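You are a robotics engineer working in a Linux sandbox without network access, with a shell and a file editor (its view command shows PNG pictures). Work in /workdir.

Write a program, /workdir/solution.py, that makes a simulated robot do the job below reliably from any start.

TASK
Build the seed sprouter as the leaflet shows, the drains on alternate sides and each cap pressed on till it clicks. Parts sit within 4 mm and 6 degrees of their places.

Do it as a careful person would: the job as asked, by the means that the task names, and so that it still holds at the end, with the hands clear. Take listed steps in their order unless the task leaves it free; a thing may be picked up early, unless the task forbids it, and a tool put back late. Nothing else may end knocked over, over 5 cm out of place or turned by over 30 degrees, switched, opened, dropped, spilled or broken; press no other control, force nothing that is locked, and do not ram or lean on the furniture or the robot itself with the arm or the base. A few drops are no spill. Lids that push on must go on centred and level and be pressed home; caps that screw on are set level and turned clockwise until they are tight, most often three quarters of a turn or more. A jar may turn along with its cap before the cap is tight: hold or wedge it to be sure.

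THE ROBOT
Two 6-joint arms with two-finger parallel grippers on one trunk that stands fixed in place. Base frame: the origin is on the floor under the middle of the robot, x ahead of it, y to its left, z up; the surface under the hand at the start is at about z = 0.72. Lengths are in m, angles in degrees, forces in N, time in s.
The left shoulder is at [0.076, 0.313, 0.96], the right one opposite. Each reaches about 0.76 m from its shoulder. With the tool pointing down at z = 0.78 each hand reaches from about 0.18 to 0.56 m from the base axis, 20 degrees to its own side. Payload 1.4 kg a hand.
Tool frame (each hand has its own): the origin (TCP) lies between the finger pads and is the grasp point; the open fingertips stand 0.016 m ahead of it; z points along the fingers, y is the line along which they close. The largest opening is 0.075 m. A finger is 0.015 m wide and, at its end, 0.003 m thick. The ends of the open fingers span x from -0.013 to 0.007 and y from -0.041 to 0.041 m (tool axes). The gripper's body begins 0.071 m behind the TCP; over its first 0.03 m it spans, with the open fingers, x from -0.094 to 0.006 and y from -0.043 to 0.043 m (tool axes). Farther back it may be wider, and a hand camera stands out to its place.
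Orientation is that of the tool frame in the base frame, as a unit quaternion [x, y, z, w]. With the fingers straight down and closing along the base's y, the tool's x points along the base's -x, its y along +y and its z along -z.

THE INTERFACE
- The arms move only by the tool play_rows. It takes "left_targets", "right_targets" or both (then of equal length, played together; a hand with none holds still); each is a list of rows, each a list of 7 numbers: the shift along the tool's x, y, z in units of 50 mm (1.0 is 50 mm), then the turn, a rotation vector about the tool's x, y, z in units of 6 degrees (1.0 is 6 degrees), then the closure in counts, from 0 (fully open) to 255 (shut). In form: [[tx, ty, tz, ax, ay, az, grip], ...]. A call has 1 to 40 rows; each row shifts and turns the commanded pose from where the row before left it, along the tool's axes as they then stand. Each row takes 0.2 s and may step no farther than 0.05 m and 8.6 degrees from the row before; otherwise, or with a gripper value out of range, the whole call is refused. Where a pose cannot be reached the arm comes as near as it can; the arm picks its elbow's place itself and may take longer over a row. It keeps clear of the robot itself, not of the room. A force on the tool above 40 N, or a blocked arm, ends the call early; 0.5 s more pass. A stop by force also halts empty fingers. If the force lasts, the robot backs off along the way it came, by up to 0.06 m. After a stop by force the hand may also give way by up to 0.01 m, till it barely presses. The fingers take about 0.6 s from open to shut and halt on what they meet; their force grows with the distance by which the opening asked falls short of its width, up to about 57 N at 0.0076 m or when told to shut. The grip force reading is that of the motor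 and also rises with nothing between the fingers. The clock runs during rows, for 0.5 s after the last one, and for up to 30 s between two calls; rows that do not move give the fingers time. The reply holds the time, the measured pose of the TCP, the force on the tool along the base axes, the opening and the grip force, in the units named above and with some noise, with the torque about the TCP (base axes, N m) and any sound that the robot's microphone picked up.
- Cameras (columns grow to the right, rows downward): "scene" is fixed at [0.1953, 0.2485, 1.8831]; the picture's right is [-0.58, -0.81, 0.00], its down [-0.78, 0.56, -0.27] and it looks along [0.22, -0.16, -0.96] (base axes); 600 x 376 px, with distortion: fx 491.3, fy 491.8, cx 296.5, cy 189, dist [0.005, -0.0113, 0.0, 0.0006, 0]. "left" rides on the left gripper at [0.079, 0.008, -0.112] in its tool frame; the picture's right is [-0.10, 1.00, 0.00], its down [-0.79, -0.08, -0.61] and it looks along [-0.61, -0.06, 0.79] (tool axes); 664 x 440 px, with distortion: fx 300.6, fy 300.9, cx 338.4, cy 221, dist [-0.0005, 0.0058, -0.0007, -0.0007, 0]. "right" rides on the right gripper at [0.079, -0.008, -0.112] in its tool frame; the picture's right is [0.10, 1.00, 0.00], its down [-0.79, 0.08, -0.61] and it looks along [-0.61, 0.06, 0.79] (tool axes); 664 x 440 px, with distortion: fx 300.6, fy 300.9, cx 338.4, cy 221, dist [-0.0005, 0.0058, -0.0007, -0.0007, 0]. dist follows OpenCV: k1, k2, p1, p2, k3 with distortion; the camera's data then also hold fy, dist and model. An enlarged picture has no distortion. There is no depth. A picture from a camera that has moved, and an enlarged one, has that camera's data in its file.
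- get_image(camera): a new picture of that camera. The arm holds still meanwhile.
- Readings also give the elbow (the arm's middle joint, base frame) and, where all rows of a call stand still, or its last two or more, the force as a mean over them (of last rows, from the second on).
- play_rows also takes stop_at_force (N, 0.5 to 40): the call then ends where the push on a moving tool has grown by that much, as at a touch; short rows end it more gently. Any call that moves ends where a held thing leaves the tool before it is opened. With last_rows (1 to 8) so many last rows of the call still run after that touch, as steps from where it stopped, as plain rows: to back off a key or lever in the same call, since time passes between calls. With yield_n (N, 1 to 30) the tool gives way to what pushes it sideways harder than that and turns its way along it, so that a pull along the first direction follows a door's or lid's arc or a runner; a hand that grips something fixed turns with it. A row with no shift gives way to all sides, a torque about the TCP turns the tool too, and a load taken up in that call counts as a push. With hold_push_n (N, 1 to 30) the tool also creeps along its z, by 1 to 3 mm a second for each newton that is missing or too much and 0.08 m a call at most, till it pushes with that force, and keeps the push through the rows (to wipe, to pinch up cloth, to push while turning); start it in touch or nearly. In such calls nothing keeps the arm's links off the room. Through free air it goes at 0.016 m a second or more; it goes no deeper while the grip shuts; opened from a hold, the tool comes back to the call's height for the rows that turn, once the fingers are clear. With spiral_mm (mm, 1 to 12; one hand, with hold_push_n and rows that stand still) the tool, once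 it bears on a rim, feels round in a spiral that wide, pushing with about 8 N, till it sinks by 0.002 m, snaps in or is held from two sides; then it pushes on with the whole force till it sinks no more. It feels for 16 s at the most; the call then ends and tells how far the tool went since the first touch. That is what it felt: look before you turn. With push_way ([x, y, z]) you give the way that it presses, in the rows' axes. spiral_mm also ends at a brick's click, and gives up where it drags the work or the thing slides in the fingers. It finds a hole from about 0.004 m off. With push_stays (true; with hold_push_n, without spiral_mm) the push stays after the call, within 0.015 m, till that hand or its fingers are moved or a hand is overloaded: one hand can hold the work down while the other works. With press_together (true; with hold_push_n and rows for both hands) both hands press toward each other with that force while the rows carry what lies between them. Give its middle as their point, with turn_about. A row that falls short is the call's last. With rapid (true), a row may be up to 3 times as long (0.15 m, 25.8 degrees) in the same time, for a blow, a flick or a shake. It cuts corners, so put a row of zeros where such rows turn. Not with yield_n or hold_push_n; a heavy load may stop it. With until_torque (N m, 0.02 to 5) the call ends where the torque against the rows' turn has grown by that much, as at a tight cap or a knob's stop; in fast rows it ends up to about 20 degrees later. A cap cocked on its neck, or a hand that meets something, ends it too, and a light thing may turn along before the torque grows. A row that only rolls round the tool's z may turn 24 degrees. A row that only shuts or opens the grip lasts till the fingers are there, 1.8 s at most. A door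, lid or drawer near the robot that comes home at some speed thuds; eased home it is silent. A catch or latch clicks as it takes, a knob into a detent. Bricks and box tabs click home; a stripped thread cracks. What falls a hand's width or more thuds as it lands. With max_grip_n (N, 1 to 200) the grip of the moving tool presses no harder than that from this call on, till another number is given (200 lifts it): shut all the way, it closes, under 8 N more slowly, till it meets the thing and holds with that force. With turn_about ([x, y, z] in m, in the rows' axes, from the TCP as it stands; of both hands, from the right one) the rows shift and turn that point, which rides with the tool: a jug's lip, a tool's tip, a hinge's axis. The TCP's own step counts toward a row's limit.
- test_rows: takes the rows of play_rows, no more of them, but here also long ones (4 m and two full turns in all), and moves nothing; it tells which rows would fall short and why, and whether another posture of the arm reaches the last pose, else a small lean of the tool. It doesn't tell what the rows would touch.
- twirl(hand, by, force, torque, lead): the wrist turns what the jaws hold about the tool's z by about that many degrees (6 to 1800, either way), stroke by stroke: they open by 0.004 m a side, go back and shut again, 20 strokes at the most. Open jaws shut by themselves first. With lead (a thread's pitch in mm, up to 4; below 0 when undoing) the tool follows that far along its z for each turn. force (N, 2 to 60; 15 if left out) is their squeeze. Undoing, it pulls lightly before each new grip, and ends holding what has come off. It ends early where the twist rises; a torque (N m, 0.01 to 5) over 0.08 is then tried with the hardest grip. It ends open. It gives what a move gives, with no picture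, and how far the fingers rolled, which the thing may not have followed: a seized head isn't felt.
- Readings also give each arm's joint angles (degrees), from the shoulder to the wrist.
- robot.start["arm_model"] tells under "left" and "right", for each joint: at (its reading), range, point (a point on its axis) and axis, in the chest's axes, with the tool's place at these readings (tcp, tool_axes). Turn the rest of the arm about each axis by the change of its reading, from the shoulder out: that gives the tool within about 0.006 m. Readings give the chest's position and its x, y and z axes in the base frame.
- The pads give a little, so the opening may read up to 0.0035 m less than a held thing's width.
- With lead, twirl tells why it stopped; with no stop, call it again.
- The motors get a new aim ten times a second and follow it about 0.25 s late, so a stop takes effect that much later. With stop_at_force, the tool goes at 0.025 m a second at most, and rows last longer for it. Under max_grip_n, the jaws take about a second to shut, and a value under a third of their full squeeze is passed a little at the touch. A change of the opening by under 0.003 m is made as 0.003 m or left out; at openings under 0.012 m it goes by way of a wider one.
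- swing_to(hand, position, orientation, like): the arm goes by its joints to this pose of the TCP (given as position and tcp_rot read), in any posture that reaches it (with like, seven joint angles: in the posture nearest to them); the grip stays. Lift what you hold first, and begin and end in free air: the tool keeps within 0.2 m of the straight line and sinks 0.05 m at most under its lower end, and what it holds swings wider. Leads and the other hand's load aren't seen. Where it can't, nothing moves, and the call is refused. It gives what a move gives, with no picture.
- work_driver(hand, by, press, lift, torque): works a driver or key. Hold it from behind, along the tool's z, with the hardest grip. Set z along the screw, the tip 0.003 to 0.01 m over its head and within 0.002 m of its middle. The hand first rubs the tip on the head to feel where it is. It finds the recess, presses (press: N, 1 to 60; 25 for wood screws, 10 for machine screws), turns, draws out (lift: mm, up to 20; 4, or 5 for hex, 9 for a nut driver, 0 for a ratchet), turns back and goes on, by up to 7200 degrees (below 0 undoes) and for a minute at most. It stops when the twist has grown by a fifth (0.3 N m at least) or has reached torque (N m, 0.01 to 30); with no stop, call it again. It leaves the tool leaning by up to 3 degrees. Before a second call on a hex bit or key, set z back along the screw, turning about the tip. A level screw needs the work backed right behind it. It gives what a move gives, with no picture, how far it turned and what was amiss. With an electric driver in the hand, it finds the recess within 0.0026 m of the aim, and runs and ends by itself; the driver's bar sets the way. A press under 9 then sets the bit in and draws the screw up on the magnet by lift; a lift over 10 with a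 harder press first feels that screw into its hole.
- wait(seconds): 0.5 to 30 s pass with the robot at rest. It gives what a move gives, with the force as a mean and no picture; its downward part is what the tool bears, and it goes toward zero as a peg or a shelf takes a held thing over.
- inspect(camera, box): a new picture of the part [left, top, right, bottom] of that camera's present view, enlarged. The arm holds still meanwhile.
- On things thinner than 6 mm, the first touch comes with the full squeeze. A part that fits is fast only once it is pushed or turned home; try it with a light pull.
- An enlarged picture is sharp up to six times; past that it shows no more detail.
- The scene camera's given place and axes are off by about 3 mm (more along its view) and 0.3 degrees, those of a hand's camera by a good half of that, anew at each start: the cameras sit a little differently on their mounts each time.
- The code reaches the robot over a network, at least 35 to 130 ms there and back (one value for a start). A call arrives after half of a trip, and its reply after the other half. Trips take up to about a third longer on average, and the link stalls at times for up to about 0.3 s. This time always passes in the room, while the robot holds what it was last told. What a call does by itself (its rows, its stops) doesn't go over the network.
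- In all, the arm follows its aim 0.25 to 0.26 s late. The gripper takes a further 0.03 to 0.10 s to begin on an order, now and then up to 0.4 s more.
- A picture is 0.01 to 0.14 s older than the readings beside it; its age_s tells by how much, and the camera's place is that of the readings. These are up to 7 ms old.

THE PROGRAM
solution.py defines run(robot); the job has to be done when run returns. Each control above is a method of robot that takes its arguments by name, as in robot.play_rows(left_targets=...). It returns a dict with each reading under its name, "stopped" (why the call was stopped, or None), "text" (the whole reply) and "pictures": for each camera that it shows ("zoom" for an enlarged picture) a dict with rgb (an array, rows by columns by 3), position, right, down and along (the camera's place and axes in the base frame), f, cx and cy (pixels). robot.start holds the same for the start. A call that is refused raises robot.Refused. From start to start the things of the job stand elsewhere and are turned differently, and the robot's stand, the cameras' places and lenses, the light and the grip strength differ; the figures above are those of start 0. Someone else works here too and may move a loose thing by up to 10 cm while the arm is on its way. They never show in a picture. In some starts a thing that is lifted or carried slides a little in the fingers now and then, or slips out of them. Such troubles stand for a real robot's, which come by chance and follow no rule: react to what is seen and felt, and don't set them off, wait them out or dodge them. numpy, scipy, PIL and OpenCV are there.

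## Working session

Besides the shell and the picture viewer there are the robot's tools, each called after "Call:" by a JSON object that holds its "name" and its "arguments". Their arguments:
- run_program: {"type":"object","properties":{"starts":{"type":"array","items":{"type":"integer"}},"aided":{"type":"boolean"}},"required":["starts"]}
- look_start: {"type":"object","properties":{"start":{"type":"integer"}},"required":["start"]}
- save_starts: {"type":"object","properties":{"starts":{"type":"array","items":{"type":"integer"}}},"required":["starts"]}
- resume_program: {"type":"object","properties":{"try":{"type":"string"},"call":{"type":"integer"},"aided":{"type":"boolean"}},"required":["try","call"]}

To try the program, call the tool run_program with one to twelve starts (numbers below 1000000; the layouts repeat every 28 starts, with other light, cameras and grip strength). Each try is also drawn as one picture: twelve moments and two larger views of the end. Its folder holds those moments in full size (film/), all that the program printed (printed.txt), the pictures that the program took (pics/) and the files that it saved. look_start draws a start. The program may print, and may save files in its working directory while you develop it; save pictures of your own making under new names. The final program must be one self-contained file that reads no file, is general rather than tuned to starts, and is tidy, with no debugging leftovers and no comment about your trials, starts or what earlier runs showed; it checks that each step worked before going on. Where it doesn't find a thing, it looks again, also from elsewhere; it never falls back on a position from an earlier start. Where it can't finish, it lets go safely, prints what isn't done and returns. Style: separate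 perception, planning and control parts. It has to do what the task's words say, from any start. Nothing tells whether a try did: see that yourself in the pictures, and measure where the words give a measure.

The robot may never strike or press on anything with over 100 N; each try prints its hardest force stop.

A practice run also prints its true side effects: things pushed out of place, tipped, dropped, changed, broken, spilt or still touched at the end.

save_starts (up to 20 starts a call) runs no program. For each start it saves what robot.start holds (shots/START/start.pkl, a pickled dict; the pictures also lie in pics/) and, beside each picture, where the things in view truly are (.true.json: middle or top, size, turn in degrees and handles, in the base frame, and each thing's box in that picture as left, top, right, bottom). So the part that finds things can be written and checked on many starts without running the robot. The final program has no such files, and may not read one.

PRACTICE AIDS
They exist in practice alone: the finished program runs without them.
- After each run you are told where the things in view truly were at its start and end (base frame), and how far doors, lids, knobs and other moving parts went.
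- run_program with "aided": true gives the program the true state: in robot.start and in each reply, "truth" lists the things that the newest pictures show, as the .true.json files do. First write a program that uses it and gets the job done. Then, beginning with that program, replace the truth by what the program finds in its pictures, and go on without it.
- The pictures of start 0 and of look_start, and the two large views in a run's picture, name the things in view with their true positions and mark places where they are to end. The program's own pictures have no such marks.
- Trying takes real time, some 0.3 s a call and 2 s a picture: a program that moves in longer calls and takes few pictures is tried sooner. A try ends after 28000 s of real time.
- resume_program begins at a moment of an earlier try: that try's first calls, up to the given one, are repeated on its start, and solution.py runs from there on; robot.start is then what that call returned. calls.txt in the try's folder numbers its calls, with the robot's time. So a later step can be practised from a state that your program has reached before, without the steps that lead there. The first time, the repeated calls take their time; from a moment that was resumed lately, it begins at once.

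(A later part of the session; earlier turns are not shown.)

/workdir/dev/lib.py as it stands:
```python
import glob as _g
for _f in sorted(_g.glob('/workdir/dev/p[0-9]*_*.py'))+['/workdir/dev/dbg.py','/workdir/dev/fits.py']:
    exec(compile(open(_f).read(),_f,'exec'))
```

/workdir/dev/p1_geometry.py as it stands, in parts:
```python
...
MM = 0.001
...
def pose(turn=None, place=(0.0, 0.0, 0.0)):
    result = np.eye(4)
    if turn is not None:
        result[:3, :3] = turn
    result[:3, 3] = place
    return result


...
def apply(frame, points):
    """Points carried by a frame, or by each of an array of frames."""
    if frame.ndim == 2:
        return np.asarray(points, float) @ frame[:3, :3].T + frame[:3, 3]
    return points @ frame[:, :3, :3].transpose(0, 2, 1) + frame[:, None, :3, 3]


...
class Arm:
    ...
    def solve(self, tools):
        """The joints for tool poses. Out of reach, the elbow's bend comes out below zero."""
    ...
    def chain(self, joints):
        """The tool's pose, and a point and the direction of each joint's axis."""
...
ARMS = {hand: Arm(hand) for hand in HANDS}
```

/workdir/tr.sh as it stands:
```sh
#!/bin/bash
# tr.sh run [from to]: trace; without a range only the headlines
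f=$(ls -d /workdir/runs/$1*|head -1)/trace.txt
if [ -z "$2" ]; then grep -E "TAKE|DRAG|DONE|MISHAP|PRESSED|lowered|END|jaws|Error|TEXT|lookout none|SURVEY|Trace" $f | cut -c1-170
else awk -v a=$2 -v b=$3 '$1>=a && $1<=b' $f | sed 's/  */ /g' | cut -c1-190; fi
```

```bash
cd /workdir; ./tr.sh 014_start2 483 521 | cut -c1-150; echo; ./tr.sh 014_start5 436 452 | cut -c1-150
```

```text
 483 501.6 fit l x4.1 siphon cap n47 m0.89 0.00 r0.00 [-0.3 0.5 0.3|0.5 -0.0 -0.0] sd [0.9 0.9 1.0|1.0 1.0 0.7]
 483 501.6 bring to 55.0 from [0.7 0.2 55.9|0.3 0.0 0.0]
 484 501.6 fit l x1.6 seed tray n108 m0.90 0.85 r0.65 [0.5 -1.2 0.7|-0.5 0.0 0.1] sd [3.5 3.4 3.1|1.1 1.1 1.1]
 485 501.6 fit r x6.1 siphon cap n42 m0.83 0.00 r0.00 [-0.1 -0.3 0.1|0.1 -0.0 0.0] sd [1.2 1.4 1.3|1.0 1.0 0.9]
 485 501.6 fit r x6.1 siphon cap n41 m0.84 0.00 r0.00 [-0.2 -0.3 0.2|0.7 0.6 0.0] sd [3.5 3.5 4.4|5.0 5.2 1.1]
 485 501.6 bring to 26.0 from [0.2 0.9 54.9|0.8 0.0 0.0]
 486 503.9 play l 6 d=28.9 g255 (419.4 -40.4 175.6) F [4.4, -4.9, 0.8] o=17.4 
 487 503.9 fit l x1.4 seed tray n116 m0.88 0.74 r0.64 [-0.2 -0.5 0.5|-0.3 0.0 -0.0] sd [1.8 1.8 1.7|0.7 0.7 0.7]
 488 503.9 fit r x6.0 siphon cap n42 m0.80 0.00 r0.00 [-0.5 0.2 -1.2|0.1 0.1 0.0] sd [1.0 1.1 1.0|0.9 0.9 0.9]
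 488 503.9 fit r x6.0 siphon cap n42 m0.81 0.00 r0.00 [0.1 0.8 -1.8|-0.0 -0.2 0.0] sd [3.5 3.4 4.4|5.0 5.2 1.0]
 488 503.9 bring to 16.0 from [0.7 -0.0 23.6|0.5 0.2 0.0]
 489 505.9 play l 6 d=7.7 g255 (419.1 -39.4 168.4) F [1.8, -0.2, 0.5] o=17.4 
 490 507.7 play l 6 d=1.7 g255 (418.4 -39.2 166.0) F [2.7, -3.1, 0.8] o=17.4 
 491 507.7 fit l x1.3 seed tray n117 m0.88 0.71 r0.58 [-0.4 -0.7 0.0|-0.1 -0.0 -0.1] sd [1.4 1.3 1.3|0.6 0.6 0.5]
 492 507.7 fit r x6.1 siphon cap n36 m0.80 0.00 r0.00 [0.7 0.3 0.4|0.0 -0.2 0.0] sd [1.0 1.1 1.0|0.9 0.9 0.9]
 492 507.7 fit r x6.1 siphon cap n36 m0.79 0.00 r0.00 [0.6 0.1 0.6|-0.1 -0.3 0.0] sd [3.5 3.4 4.4|5.0 5.2 1.0]
 492 507.7 bring to 16.0 from [0.5 1.5 15.0|0.1 -0.0 0.0]
 493 509.7 play l 6 d=1.8 g255 (416.3 -40.3 166.0) F [3.4, -2.5, -0.1] o=17.4 
 494 511.5 play l 6 d=1.8 g255 (418.3 -41.1 170.4) F [0.5, -0.9, 1.3] o=17.4 
 495 511.5 fit l x1.4 seed tray n116 m0.88 0.84 r0.62 [-0.7 -1.0 -0.2|-0.0 0.0 -0.2] sd [0.9 0.9 0.9|0.5 0.4 0.4]
 495 511.5 fit l x1.4 seed tray n116 m0.88 0.83 r0.62 [-0.7 -1.0 -0.2|-0.0 0.0 -0.2] sd [4.3 4.3 0.9|0.5 0.5 2.9]
 496 511.5 fit r x6.0 siphon cap n40 m0.81 0.00 r0.00 [0.3 0.2 0.4|0.3 0.1 0.0] sd [1.1 1.2 1.1|0.9 0.9 0.9]
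 496 511.5 fit r x6.0 siphon cap n39 m0.83 0.00 r0.00 [0.1 0.1 0.6|1.1 1.0 -0.0] sd [3.5 3.5 4.4|5.0 5.2 1.0]
 496 511.5 bring to 16.0 from [1.1 -0.2 19.5|-0.1 -0.1 0.0]
 497 513.6 play l 6 d=3.7 g255 (418.1 -41.2 166.5) F [0.5, -0.7, 1.1] o=17.4 
 498 515.4 play l 6 d=0.9 g255 (417.2 -41.6 166.8) F [0.3, 0.2, 1.8] o=17.4 
 499 515.4 fit l x1.3 seed tray n117 m0.89 0.78 r0.59 [-0.4 -0.8 -0.1|-0.0 -0.0 -0.1] sd [1.1 1.1 1.1|0.5 0.5 0.5]
 500 515.4 fit r x6.0 siphon cap n40 m0.81 0.00 r0.00 [0.2 0.1 -0.1|0.2 0.1 -0.0] sd [1.1 1.3 1.1|0.9 0.9 0.9]
 500 515.4 fit r x6.0 siphon cap n40 m0.81 0.00 r0.00 [0.2 0.1 -0.1|0.5 0.4 0.0] sd [3.5 3.5 4.4|5.0 5.2 1.1]
 500 515.4 LOWER from [0.4 0.1 16.4|0.2 0.2 -0.0] in hand (4,0,-697.3 y1.0 t160.1)
 501 516.6 play l 2 d=7.0 g255 (417.5 -42.6 160.6) F [0.9, -0.1, 3.8] o=17.4 
 502 517.6 play l 2 d=7.0 g255 (417.0 -42.4 158.7) F [0.4, -0.6, 13.6] o=17.4 
 502 517.6 lowered [-0.0 -0.6 8.3|-0.0 0.1 -0.0] lag 5.9
 503 517.6 fit l x1.3 seed tray n116 m0.89 0.71 r0.59 [-0.2 -0.1 -1.5|0.1 0.1 -0.1] sd [1.1 1.1 1.1|0.5 0.5 0.5]
 504 517.6 fit r x6.0 siphon cap n23 m0.68 0.00 r0.00 [0.5 0.0 -0.0|0.0 -0.1 -0.0] sd [1.1 1.3 1.2|0.9 0.9 0.9]
 504 517.6 fit r x6.0 siphon cap n23 m0.68 0.00 r0.00 [0.5 0.0 0.0|-0.1 -0.2 0.0] sd [3.5 3.5 4.4|5.0 5.2 1.1]
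 505 519.2 play l 4 d=21.9 g255 (417.8 -43.4 170.4) F [0.6, -0.2, -1.5] o=17.4 
 505 519.2 loosen siphon cap 1.3
 505 519.2 MISHAP the siphon cap does not go in
 506 521.2 play l 7 d=55.0 g255 (417.2 -41.9 226.6) F [-0.9, 0.7, -1.6] o=17.4 
 506 521.2 INSTALL siphon cap on (416,1,110.1 y-89.2 t0.1)
 506 521.2 lookout [-146. -187. 169.]
 507 521.2 fit r x2.7 seed tray n171 m0.93 0.76 r0.73 [0.4 -0.5 -0.3|0.1 0.1 0.1] sd [1.2 1.4 1.2|0.5 0.5 0.5]
 508 524.2 play l 2 d=22.5 g255 (415.2 -41.3 203.6) F [2.3, -0.9, -0.1] o=17.4 
 509 524.2 fit l x4.1 siphon cap n47 m0.89 0.00 r0.00 [-0.1 0.2 0.2|0.3 0.0 -0.0] sd [1.4 1.4 1.8|2.1 2.2 0.8]
 509 524.2 bring to 55.0 from [-2.0 -0.6 54.6|0.1 0.5 -0.0]
 510 524.2 fit l x1.6 seed tray n109 m0.90 0.86 r0.68 [0.2 -1.6 1.9|-0.2 -0.1 0.1] sd [2.8 2.8 2.5|0.9 0.9 0.9]
 511 524.2 fit r x6.0 siphon cap n41 m0.85 0.00 r0.00 [0.1 -0.5 -0.1|0.4 0.3 0.0] sd [1.2 1.3 1.4|1.3 1.3 0.9]
 511 524.2 fit r x6.0 siphon cap n41 m0.83 0.00 r0.00 [0.1 -0.3 -0.2|0.7 0.7 -0.0] sd [3.5 3.5 4.5|5.1 5.2 1.1]
 511 524.2 bring to 26.0 from [-1.9 0.4 52.5|0.4 0.7 -0.0]
 512 526.3 play l 6 d=26.5 g255 (417.8 -42.8 179.6) F [1.6, -1.9, 1.2] o=17.4 
 513 526.3 fit l x1.4 seed tray n114 m0.88 0.85 r0.63 [-0.1 -0.1 -0.2|-0.1 0.1 -0.0] sd [1.8 1.8 1.7|0.7 0.7 0.7]
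 514 526.3 fit r x6.0 siphon cap n41 m0.86 0.00 r0.00 [0.3 0.1 -0.1|-0.2 -0.4 0.0] sd [1.1 1.2 1.1|1.1 1.2 0.9]
 514 526.3 fit r x6.0 siphon cap n41 m0.86 0.00 r0.00 [0.3 0.2 -0.1|-0.5 -0.7 0.0] sd [3.5 3.4 4.4|5.1 5.2 1.1]
 514 526.3 bring to 16.0 from [0.4 -0.9 28.5|-0.1 -0.1 0.0]
 515 528.2 play l 5 d=12.5 g255 (418.3 -42.5 168.0) F [1.4, -1.1, 1.5] o=17.4 
 516 530.0 play l 6 d=1.6 g255 (416.8 -41.1 166.1) F [-3.0, 3.8, 0.5] o=17.4 
 517 530.0 fit l x1.3 seed tray n117 m0.88 0.81 r0.61 [0.5 -0.1 -0.5|-0.1 0.1 0.1] sd [1.4 1.3 1.3|0.6 0.6 0.5]
 517 530.0 fit l x1.3 seed tray n117 m0.88 0.81 r0.61 [0.5 -0.1 -0.5|-0.1 0.1 0.1] sd [4.5 4.4 1.3|0.6 0.6 2.9]
 518 530.0 fit r x6.0 siphon cap n38 m0.81 0.00 r0.00 [0.6 -0.2 -0.1|0.1 -0.0 -0.0] sd [1.0 1.2 1.0|1.1 1.1 0.9]
 518 530.0 fit r x6.0 siphon cap n38 m0.81 0.00 r0.00 [0.7 -0.1 -0.1|0.1 -0.1 0.0] sd [3.5 3.5 4.4|5.1 5.2 1.1]
 518 530.0 LOWER from [-0.6 0.2 15.4|0.1 -0.1 -0.0] in hand (4,0,-697.3 y1.4 t159.8)
 519 531.3 play l 2 d=7.0 g255 (417.2 -41.4 160.7) F [0.3, 0.7, 0.7] o=17.4 
 520 532.3 play l 2 d=7.0 g255 (417.3 -41.7 153.9) F [-1.6, 0.9, 0.1] o=17.4 
 521 533.2 play l 2 d=4.0 g255 (417.4 -41.7 151.2) F [-1.7, 1.8, 3.6] o=17.4 
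 521 533.2 lowered [-0.5 -0.3 0.8|-0.2 -0.2 -0.0] lag 3.3

 436 471.8 fit r x6.0 siphon cap n37 m0.96 0.00 r0.00 [-0.6 -0.2 -0.3|-0.0 -0.3 0.1] sd [1.4 1.2 1.6|1.1 0.9 0.8]
 436 471.8 bring to 55.0 from [-15.1 7.1 95.4|-0.1 0.2 0.0]
 437 472.9 play l 8 d=43.7 g255 (455.0 138.5 207.1) F [-3.0, 0.9, 0.1] o=17.8 
 437 472.9 TEXT left hand out of reach, approached as far as the arm can: row 1 (row 1: the arm would meet the other arm; short by 0.005 m and 0.0 deg
 438 473.7 play l 8 d=43.5 g255 (455.0 138.5 207.0) F [-3.2, 2.6, 0.0] o=17.8 
 438 473.7 TEXT left hand out of reach, approached as far as the arm can: row 1 (row 1: the arm would meet the other arm; short by 0.005 m and 0.0 deg
 439 473.7 fit l x2.1 seed tray n135 m0.90 0.71 r0.75 [0.0 -0.0 -0.1|-0.1 -0.1 0.0] sd [0.7 0.7 0.7|0.4 0.5 0.4]
 440 473.7 fit r x6.0 siphon cap n36 m0.97 0.00 r0.00 [-0.2 -0.2 -0.1|0.0 -0.1 0.0] sd [1.0 0.8 0.8|1.0 0.8 0.8]
 440 473.7 bring to 55.0 from [-15.1 7.0 95.4|-0.0 0.2 0.0]
 441 474.8 play l 8 d=43.7 g255 (455.0 138.5 207.0) F [-2.4, 1.5, -0.1] o=17.8 
 441 474.8 TEXT left hand out of reach, approached as far as the arm can: row 1 (row 1: the arm would meet the other arm; short by 0.004 m and 0.0 deg
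 442 475.6 play l 8 d=43.3 g255 (455.1 138.5 207.0) F [-1.6, 0.7, -0.3] o=17.8 
 442 475.6 TEXT left hand out of reach, approached as far as the arm can: row 1 (row 1: the arm would meet the other arm; short by 0.004 m and 0.0 deg
 443 475.6 fit l x2.1 seed tray n135 m0.91 0.71 r0.74 [-0.0 -0.1 -0.0|-0.0 -0.1 0.0] sd [0.5 0.5 0.5|0.3 0.4 0.3]
 444 475.6 fit r x6.0 siphon cap n36 m0.96 0.00 r0.00 [-0.2 -0.1 0.1|-0.0 -0.2 0.0] sd [0.9 0.7 0.6|0.9 0.8 0.8]
 444 475.6 bring to 55.0 from [-15.1 6.9 95.4|-0.0 0.2 0.0]
 445 476.7 play l 8 d=43.6 g255 (455.1 138.4 207.0) F [-2.2, 1.4, -0.2] o=17.8 
 445 476.7 TEXT left hand out of reach, approached as far as the arm can: row 1 (row 1: the arm would meet the other arm; short by 0.004 m and 0.0 deg
 446 477.4 play l 8 d=43.2 g255 (455.1 138.4 207.0) F [-1.7, 1.1, -0.4] o=17.8 
 446 477.4 TEXT left hand out of reach, approached as far as the arm can: row 1 (row 1: the arm would meet the other arm; short by 0.005 m and 0.0 deg
 447 477.4 fit l x2.1 seed tray n135 m0.91 0.71 r0.72 [0.1 -0.0 -0.1|-0.0 -0.1 0.0] sd [0.4 0.5 0.5|0.3 0.4 0.3]
 448 477.4 fit r x6.0 siphon cap n36 m0.97 0.00 r0.00 [-0.1 -0.1 0.1|0.0 -0.1 0.0] sd [0.9 0.7 0.6|0.9 0.8 0.8]
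 448 477.4 MISHAP the siphon cap does not line up
 448 477.4 INSTALL siphon cap on (461,101,74.4 y89.5 t0.2)
 448 477.4 lookout [-280. -176. 228.]
 449 477.4 fit r x2.8 seed tray n176 m0.95 0.74 r0.79 [0.2 -0.2 0.0|-0.0 0.1 -0.2] sd [0.9 0.7 0.7|0.3 0.3 0.3]
 450 479.4 play l 3 d=43.5 g255 (455.1 138.4 207.0) F [-2.0, 1.5, 0.2] o=17.8 
 450 479.4 TEXT left hand out of reach, approached as far as the arm can: row 1 (row 1: the arm would meet the other arm; short by 0.012 m and 0.0 deg
 451 479.4 fit l x4.2 siphon cap n41 m0.98 0.00 r0.00 [0.0 -0.0 -0.1|0.0 0.0 -0.0] sd [0.5 0.5 0.6|0.8 0.7 0.7]
 451 479.4 bring to 55.0 from [-15.0 6.9 95.2|0.0 0.2 0.0]
 452 480.4 play l 8 d=43.5 g255 (455.1 138.4 206.9) F [-2.4, -0.1, 0.2] o=17.8 
 452 480.4 TEXT left hand out of reach, approached as far as the arm can: row 1 (row 1: the arm would meet the other arm; short by 0.004 m and 0.0 deg
```

```bash
cd /workdir; for s in 1 2 3 13; do echo == $s; grep -E "drip dish \(|INSTALL .*(tray|lid) on|DONE .*(tray|lid)|LOWER|lowered|let go|TAKE .*(tray|lid)" runs/014_start$s/trace.txt | awk '/INSTALL/{f=1} /TAKE/{print substr($0,13,75)} /ADD/{print substr($0,13,60)} f&&!/INSTALL/{printf "%s;", substr($0,15,40)} /DONE/{f=0; print substr($0,60,60)}' | sed 's/|[^]]*\]/]/g; s/  */ /g'; done
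```

```text
== 1
ADD drip dish (422,48,0.0 y-1.9 t0.0)
TAKE seed tray (343,207,0.0 y-88.4 t0.0) left lean 0 cost 1.0 
LOWER from [0.2 0.4 10.9] ;lowered [-0.9 0.8 -0.5] lag;let go at [-0.9 0.6 -0.1];NE seed tray rel [-0.9 0.2 -0.4] at (422,49,38.6 y-90.3 t0.0)
TAKE seed tray (329,550,0.0 y108.6 t0.0) left lean 10 cost 1.2 
LOWER from [0.1 0.2 11.4];lowered [0.0 0.3 1.4] lag ;let go at [-0.1 0.2 1.4];NE seed tray rel [0.3 0.2 -0.0|-0.0 -0.0; at (423,47,73.9 y89.5 t0.3)
TAKE seed tray (432,368,-0.0 y-90.6 t0.0) left lean 10 cost 1.1 
LOWER from [-0.0 0.5 11.4];lowered [0.1 0.6 -0.7] lag 1;let go at [0.6 0.1 -0.1];TAKE seed tray (425,48,109.2 y-90.5 t0.0) left lean 10 cost 1.1 RELAY
KE seed tray (425,48,109.2 y-90.5 t0.0) ;LOWER from [-0.9 -0.3 4.7] ;lowered [-1.2 -0.9 -2.1] lag;let go at [-1.2 -0.9 -2.1];TAKE seed tray (439,240,-0.0 y-89.9 t0.0) left lean 10 cost 1.1 
KE seed tray (439,240,-0.0 y-89.9 t0.0) ;LOWER from [0.1 -0.1 11.6] ;lowered [-0.2 0.3 -1.0] lag ;let go at [0.1 -0.2 -0.4];NE seed tray rel [-0.3 -0.3 -0.4] at (424,44,108.6 y-90.9 t0.3)
TAKE water tray (375,-126,0.1 y-88.5 t0.0) right lean 0 cost 5.2 RELAY
TAKE water tray (281,-121,0.0 y45.1 t0.0) left lean 10 cost 1.2 
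LOWER from [-1.2 0.6 9.4] in;lowered [-0.9 0.4 -0.5] lag ;let go at [-0.9 0.2 0.1];NE water tray rel [-0.6 -0.1 -0.2] at (423,45,143.7 y89.3 t0.4)
TAKE lid (692,-208,0.0 y-0.2 t0.0) right lean 45 cost 3.5 
LOWER from [0.4 0.0 10.2];lowered [1.1 0.3 0.5] lag ;let go at [1.2 0.5 -0.8];NE lid rel [0.1 0.1 0.1] a;7,46,178.9 y-1.4 t0.4)
== 2
ADD drip dish (423,-3,0.0 y0.3 t0.0)
TAKE seed tray (325,286,0.0 y-56.4 t0.0) left lean 0 cost 1.1 
LOWER from [-0.2 0.3 11.4] i;lowered [0.3 0.3 -0.6] lag ;let go at [-0.0 0.2 -0.2];NE seed tray rel [-0.0 -0.1 0.1|0.2 0.1 ;at (418,1,39.1 y-89.6 t0.2)
TAKE seed tray (518,183,-0.0 y178.3 t0.0) left lean 10 cost 1.5 
LOWER from [-0.4 -0.3 10.9] ;let go at [0.1 -0.9 -0.0];NE seed tray rel [0.1 -0.2 -0.1] at (417,1,74.4 y90.5 t0.2)
TAKE seed tray (405,523,-0.0 y-70.4 t0.0) left lean 30 cost 1.8 
LOWER from [0.4 -1.4 11.9];lowered [0.4 -0.1 -0.5] la;let go at [0.2 -0.3 -0.1];NE seed tray rel [-0.4 -0.5 0.5|0.0 -0.0; at (416,1,110.3 y-89.2 t0.1)
TAKE water tray (565,-58,-0.0 y1.9 t0.0) right lean 36 cost 2.4 
LOWER from [-0.1 -1.1 9.7] ;lowered [0.1 1.1 0.5] lag ;let go at [0.2 -0.7 0.4];NE water tray rel [0.0 -0.7 -0.0] at (416,1,145.2 y90.8 t0.2)
TAKE lid (315,-182,0.1 y65.2 t0.0) right lean 20 cost 2.4 
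LOWER from [-0.6 -1.0 8.6] i;lowered [0.1 0.4 0.1] lag ;let go at [0.1 -0.3 0.2];NE lid rel [0.4 -0.3 0.5] a;7,0,180.7 y90.8 t0.2)
== 3
ADD drip dish (470,116,0.0 y0.5 t0.0)
TAKE seed tray (507,372,0.0 y59.3 t0.0) left lean 10 cost 1.8 
LOWER from [-0.6 -0.5 10.2];lowered [0.3 -0.1 0.6] lag ;let go at [0.0 -0.2 0.3];NE seed tray rel [-0.5 -0.2 0.0|0.1 0.1 ;at (476,95,39.0 y-90.2 t0.1)
TAKE seed tray (610,556,-0.0 y-110.2 t0.0) left lean 36 cost 3.1 
LOWER from [0.4 -0.4 11.9] ;lowered [0.5 -0.2 0.6] lag ;let go at [0.5 -0.4 0.4];NE seed tray rel [1.7 0.2 0.2|-0.1 -0.0 ; at (476,93,74.3 y89.7 t0.2)
TAKE seed tray (644,49,0.0 y-169.3 t0.0) right lean 43 cost 6.5 RELAY
TAKE seed tray (286,9,0.0 y-135.1 t0.0) left lean 20 cost 1.3 
LOWER from [-0.3 -0.2 9.7] ;lowered [-0.7 -0.3 0.6] la;let go at [-0.4 -0.4 0.8];NE seed tray rel [-0.2 -0.3 0.7|-0.1 0.2; at (476,91,109.5 y-90.3 t0.4)
TAKE water tray (456,-64,0.1 y-96.1 t0.0) right lean 0 cost 5.0 RELAY
TAKE water tray (283,7,0.0 y-6.2 t0.0) left lean 20 cost 1.4 
LOWER from [-0.0 -0.1 10.3] ;lowered [0.3 0.0 -0.4] lag ;let go at [0.0 -0.0 -0.3];NE water tray rel [0.4 -0.2 -0.2] at (477,91,144.2 y89.5 t0.4)
TAKE lid (591,-244,0.0 y-3.3 t0.1) right lean 38 cost 3.5 
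TAKE lid (633,-162,-0.0 y85.9 t0.0) right lean 45 cost 3.5 
LOWER from [0.0 -0.4 10.3];lowered [-0.1 1.3 -0.2] lag;let go at [0.9 0.8 -0.4];NE lid rel [0.6 0.2 -0.0] ;78,91,179.2 y89.2 t0.4)
== 13
ADD drip dish (538,30,0.0 y-0.3 t0.0)
TAKE seed tray (702,46,-0.0 y169.9 t0.0) left lean 43 cost 3.1 RELAY
TAKE seed tray (302,-2,0.0 y135.1 t0.0) left lean 10 cost 1.6 
LOWER from [-0.1 0.5 10.8] l;let go at [-0.2 -0.0 0.0];NE seed tray rel [0.2 -0.3 -0.3|-0.2 0.0; at (514,51,38.7 y-89.6 t0.2)
TAKE seed tray (330,293,-0.0 y133.6 t0.0) left lean 10 cost 1.5 
LOWER from [1.3 -0.6 11.9];lowered [0.7 0.2 -0.0] la;let go at [0.9 0.1 0.2];NE seed tray rel [1.0 0.5 -0.1|0.1 0.0 0;t (515,53,73.8 y90.5 t0.1)
TAKE seed tray (350,502,0.0 y135.5 t0.0) left lean 0 cost 4.5 
LOWER from [-0.1 -0.1 11.7];lowered [0.3 -0.3 -0.5] lag;let go at [0.7 0.2 0.2];NE seed tray rel [0.3 0.1 0.3|0.2 0.0 0.; (515,55,109.2 y-89.4 t0.2)
TAKE water tray (456,-105,0.1 y-12.7 t0.0) right lean 0 cost 5.0 RELAY
TAKE water tray (379,-120,0.0 y45.2 t0.0) left lean 20 cost 1.3 
LOWER from [-0.9 1.1 8.5] ;lowered [-0.8 0.6 -1.0] l;let go at [-0.8 1.0 -0.2];NE water tray rel [0.2 0.9 -0.7] at (515,56,143.2 y90.5 t0.3)
TAKE lid (643,-149,0.0 y20.7 t0.0) right lean 45 cost 3.6 
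LOWER from [0.9 0.3 11.0] i;lowered [0.6 1.2 -0.0] lag ;let go at [1.3 0.9 -0.4];NE lid rel [0.8 0.8 0.4] a;6,57,178.9 y0.4 t0.3)
```

```bash
cd /workdir; ./tr.sh 014_start1 363 373 | cut -c1-150; echo; ./tr.sh 014_start8 78 96 | cut -c1-150
```

```text
 363 375.3 play l 2 d=4.6 g255 (421.2 117.9 147.2) F [0.0, -0.8, 1.6] o=2.4 
 364 376.3 play l 2 d=2.0 g255 (421.2 117.9 146.4) F [2.6, -0.6, 7.1] o=2.4 
 364 376.3 lowered [0.1 0.6 -0.7|0.2 0.0 0.1] lag 1.4
 365 376.3 fit l x1.8 seed tray n34 m0.73 0.79 r0.00 [-0.7 0.2 0.0|0.1 0.3 -0.1] sd [1.3 1.2 1.4|0.5 0.5 0.5]
 365 376.3 fit l x1.8 seed tray n34 m0.73 0.80 r0.00 [-0.7 0.2 0.2|0.1 0.3 -0.1] sd [4.4 4.4 1.5|0.6 0.5 2.9]
 366 376.3 fit r x2.4 seed tray n162 m0.94 0.79 r0.92 [-0.6 -0.3 0.5|-0.1 0.1 -0.2] sd [0.9 0.9 1.3|0.5 0.5 0.4]
 366 376.3 let go at [0.6 0.1 -0.1|0.0 -0.1 -0.0]
 367 378.6 play l 2 d=0.0 g207 (421.3 117.9 146.7) F [-0.9, -0.1, -0.6] o=14.3 
 367 378.6 loosen seed tray 1.0
 368 380.3 play l 6 d=46.7 g207 (422.5 117.8 187.9) F [-0.7, -0.4, -1.7] o=14.3 
 369 380.3 fit r x2.6 seed tray n44 m0.94 0.74 r0.00 [-0.1 -1.2 0.2|-0.4 0.1 -0.1] sd [0.9 0.9 1.1|0.4 0.4 0.3]
 370 380.3 fit l x2.1 seed tray n22 m0.20 0.75 r0.00 [1.1 0.7 0.1|-0.1 -0.2 0.1] sd [2.3 2.2 2.0|0.7 0.7 0.7]
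 370 380.3 fit l x2.1 seed tray n18 m0.84 0.88 r0.00 [1.0 -2.8 0.1|-0.0 0.1 -0.4] sd [4.8 4.8 2.1|0.7 0.7 2.9]
 370 380.3 loosen seed tray 3.0
 371 380.3 fit r x2.6 seed tray n176 m0.92 0.80 r0.90 [0.0 -0.0 0.3|0.1 0.0 -0.1] sd [1.5 1.6 1.6|1.5 1.5 1.4]
 372 380.3 fit l x1.7 seed tray n160 m0.89 0.54 r0.84 [0.6 1.0 0.2|-0.2 -0.1 0.2] sd [2.0 1.9 2.0|0.7 0.7 0.7]
 372 380.3 MISHAP the seed tray does not sit right
 372 380.3 TAKE seed tray (425,48,109.2 y-90.5 t0.0) left lean 10 cost 1.1 RELAY
 373 389.4 play r 19 d=334.6 g255 (286.9 -333.7 273.4) F [2.1, -1.4, 2.5] o=0.0 

 78 67.0 fit l x1.3 seed tray n112 m0.91 0.80 r0.85 [0.1 0.1 -0.1|0.1 -0.0 0.0] sd [0.6 0.6 0.7|0.5 0.4 0.3]
 78 67.0 bring to 35.0 from [1.7 1.9 34.9|0.5 -0.1 0.1]
 79 67.0 fit l x2.2 drip dish n45 m0.90 0.76 r0.00 [0.1 -1.1 1.3|-0.8 0.3 -0.1] sd [5.0 5.2 3.6|1.2 1.2 1.1]
 80 67.0 fit r x2.3 seed tray n158 m0.93 0.71 r0.92 [-0.5 -3.9 0.2|-1.2 -0.6 -0.2] sd [1.0 1.4 3.4|1.0 0.7 0.5]
 80 67.0 bring to 21.0 from [0.2 0.9 33.2|0.2 -0.9 -0.0]
 81 69.2 play l 5 d=12.4 g255 (424.5 64.7 99.9) F [-3.7, 1.8, -0.2] o=2.4 
 82 69.2 fit l x2.2 drip dish n35 m0.92 0.60 r0.00 [0.7 -0.6 0.1|0.0 -0.1 0.0] sd [1.3 1.3 1.4|0.5 0.5 0.5]
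 83 69.2 fit r x2.3 seed tray n162 m0.95 0.71 r0.90 [-0.2 -2.4 1.1|-0.3 -0.1 -0.1] sd [0.8 0.9 1.2|0.5 0.4 0.4]
 83 69.2 bring to 11.0 from [-0.1 -0.1 23.2|0.2 0.1 0.0]
 84 71.1 play l 5 d=12.3 g255 (424.7 64.1 87.9) F [-0.9, 0.0, 0.4] o=2.4 
 85 72.9 play l 6 d=0.6 g255 (424.4 64.3 87.1) F [0.5, -0.9, -0.6] o=2.4 
 86 72.9 fit l x2.0 drip dish n34 m0.94 0.74 r0.00 [-0.2 -0.0 -0.1|0.3 -0.0 -0.0] sd [1.4 1.4 1.5|0.6 0.5 0.5]
 87 72.9 fit r x2.2 seed tray n162 m0.94 0.73 r0.93 [0.1 -0.9 0.5|-0.1 -0.0 -0.0] sd [0.9 0.9 1.3|0.5 0.5 0.4]
 87 72.9 LOWER from [0.2 -0.3 10.9|0.0 -0.1 0.0] in hand (-1,-64,-681.2 y-26.4 t179.6)
 88 74.2 play l 2 d=7.0 g255 (424.4 63.7 80.6) F [-0.8, 0.5, 1.1] o=2.4 
 89 75.2 play l 2 d=4.8 g255 (424.6 62.3 78.1) F [-3.7, 2.3, 2.3] o=2.4 
 90 76.2 play l 2 d=2.9 g255 (424.7 61.1 75.8) F [-3.6, 2.2, 4.6] o=2.5 
 90 76.2 lowered [0.7 -4.1 0.5|-1.2 0.2 0.1] lag 3.0
 91 76.2 fit l x1.9 drip dish n45 m0.74 0.65 r0.00 [-0.3 1.2 -0.3|0.5 -0.1 -0.3] sd [1.4 1.3 1.5|0.6 0.5 0.5]
 91 76.2 fit l x1.9 drip dish n48 m0.94 0.85 r0.00 [-0.3 3.5 0.1|-0.1 -0.0 -0.4] sd [4.5 4.4 1.5|0.6 0.5 2.9]
 91 76.2 loosen drip dish 3.0
 92 76.2 fit r x2.4 seed tray n161 m0.69 0.70 r0.85 [0.4 -0.2 2.8|-1.2 -0.2 0.0] sd [1.4 1.3 1.3|0.5 0.5 0.5]
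 92 76.2 fit r x2.4 seed tray n162 m0.93 0.68 r0.92 [0.3 -0.4 2.9|-1.6 -0.1 -0.1] sd [5.9 1.4 4.5|0.7 7.1 0.8]
 92 76.2 loosen seed tray 4.1
 93 77.8 play l 3 d=14.7 g255 (424.0 60.5 82.4) F [0.2, 0.2, -3.5] o=2.4 
 93 77.8 loosen seed tray 1.6
 93 77.8 MISHAP the seed tray does not go in
 94 79.9 play l 7 d=55.0 g255 (424.1 59.1 138.7) F [-2.2, 2.2, -2.6] o=2.4 
 94 79.9 INSTALL seed tray on (426,5,0.1 y-0.5 t0.1)
 94 79.9 lookout [-141. -200. 242.]
 95 82.5 play r 4 d=55.2 g255 (350.4 -84.7 227.7) F [0.8, 0.1, 0.7] o=0.0 
 96 82.5 fit r x3.3 drip dish n111 m0.94 0.61 r0.00 [-0.0 0.2 0.6|0.4 -0.3 0.2] sd [4.6 4.4 3.1|0.9 0.9 1.0]
```

```bash
cd /workdir/dev; cat k1.py | head -20; cat > s1.py <<'E'
from lib import *
import zlib,pickle,glob
def plays(run):
    return pickle.loads(zlib.decompress(open(glob.glob('/workdir/runs/'+run+'*')[0]+'/plays.bin','rb').read()))[0]
def seg(a,b,c,d):
    s=np.linspace(0,1,30)[:,None]; P=a+s*(b-a); Q=c+s*(d-c)
    return np.linalg.norm(P[:,None]-Q[None],axis=2).min()
def links(h,r):
    read=pose(Rotation.from_quat(r[h+'_tcp_rot']).as_matrix(),r[h+'_position']); A=ARMS[h]; j=A.solve(read); T,p,ax=A.chain(j)
    return {'upper':(p[1],p[2]),'fore':(p[2],p[3]),'wr':(p[3],p[4]),'hand':(p[4],p[4]+0.1*T[:3,2]),'fing':(p[4]+0.1*T[:3,2],T[:3,3]),'cam':(apply(T,[0,0,-.12]),apply(T,[.079,0,-.112]))}
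for run in ['014_start5','014_start8','014_start1','014_start2','014_start3','014_start13']:
    import re
    bad={int(l.split()[0]) for l in open(glob.glob('/workdir/runs/'+run)[0]+'/trace.txt') if 'would meet' in l}
    print(run,sorted(bad)[:3],len(bad)); best={}
    for n,k,r in plays(run):
        L,R=links('left',r),links('right',r)
        d=sorted((round(seg(*L[a],*R[b])/MM),a,b) for a in L for b in R)
        if n in sorted(bad)[:2]: print('  bad',n,d[:4])
        elif n not in bad:
            for v,a,b in d:
                key=tuple(sorted((a,b))); best[key]=min(best.get(key,999),v)
    print('  ok',sorted((v,k) for k,v in best.items())[:6])
E
python3 s1.py; grep -h "out of reach" ../runs/014*/trace.txt | sed 's/.*TEXT//' | cut -c1-220 | sed 's/[0-9.]\+/N/g' | sort | uniq -c | sort -rn | cut -c1-230| head
```

```text
from lib import *
def plays(run):
    d=glob.glob(f'/workdir/runs/{run}*')[0]
    P,S=pickle.loads(zlib.decompress(open(d+'/plays.bin','rb').read()))
    rd=lambda r,h: pose(Rotation.from_quat(r[h+'_tcp_rot']).as_matrix(),r[h+'_position'])
    cmd={h:rd(S,h) for h in HANDS}; out=[]
    for n,k,r in P:
        h='left' if 'left_targets' in k else 'right'
        for row in k[h+'_targets']:
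            cmd[h]=cmd[h]@pose(rot(np.array(row[3:6])*6*DEG),np.array(row[:3])*50*MM)
        if r['stopped']: cmd[h]=rd(r,h)
        out.append((n,h,cmd[h].copy(),rd(r,h),np.array(r[h+'_force']),np.array(r[h+'_torque']),np.array(r[h+'_joint angles'])*DEG))
    return out
if __name__=='__main__':
  for run in sys.argv[1:]:
    tr=open(glob.glob(f'/workdir/runs/{run}*')[0]+'/trace.txt').read().split('\n')
    marks=[(int(l.split()[0]),l.split()[2:]) for l in tr if 'CASE' in l or 'TOP' in l]
    D={p[0]:p for p in plays(run)}
    for i,(n,m) in enumerate(marks):
        if m[0]!='CASE': continue
014_start5 [431, 433, 434] 27
  bad 431 [(149, 'fore', 'hand'), (150, 'fore', 'fing'), (163, 'upper', 'fing'), (163, 'upper', 'hand')]
  bad 433 [(149, 'fore', 'hand'), (150, 'fore', 'fing'), (163, 'upper', 'fing'), (163, 'upper', 'hand')]
  ok [(107, ('cam', 'fing')), (111, ('cam', 'hand')), (120, ('fing', 'fing')), (128, ('fing', 'hand')), (131, ('hand', 'hand')), (132, ('fing', 'fore'))]
014_start8 [] 0
  ok [(103, ('cam', 'fing')), (132, ('fing', 'hand')), (132, ('fing', 'wr')), (133, ('cam', 'hand')), (133, ('hand', 'wr')), (134, ('hand', 'hand'))]
014_start1 [] 0
  ok [(123, ('cam', 'fing')), (123, ('cam', 'hand')), (130, ('fing', 'fing')), (132, ('fing', 'hand')), (132, ('fing', 'wr')), (134, ('fing', 'fore'))]
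014_start2 [] 0
  ok [(117, ('cam', 'fing')), (125, ('cam', 'hand')), (127, ('fing', 'hand')), (127, ('fing', 'wr')), (129, ('hand', 'wr')), (132, ('fing', 'fing'))]
014_start3 [] 0
  ok [(115, ('cam', 'hand')), (121, ('cam', 'wr')), (125, ('fing', 'fing')), (126, ('cam', 'fing')), (129, ('fing', 'wr')), (129, ('hand', 'wr'))]
014_start13 [] 0
  ok [(85, ('cam', 'fing')), (113, ('cam', 'hand')), (125, ('fing', 'fing')), (128, ('fing', 'hand')), (132, ('fore', 'fore')), (132, ('fore', 'wr'))]
     27  left hand out of reach, approached as far as the arm can: row N (row N: the arm would meet the other arm; short by N m and N degrees)
```

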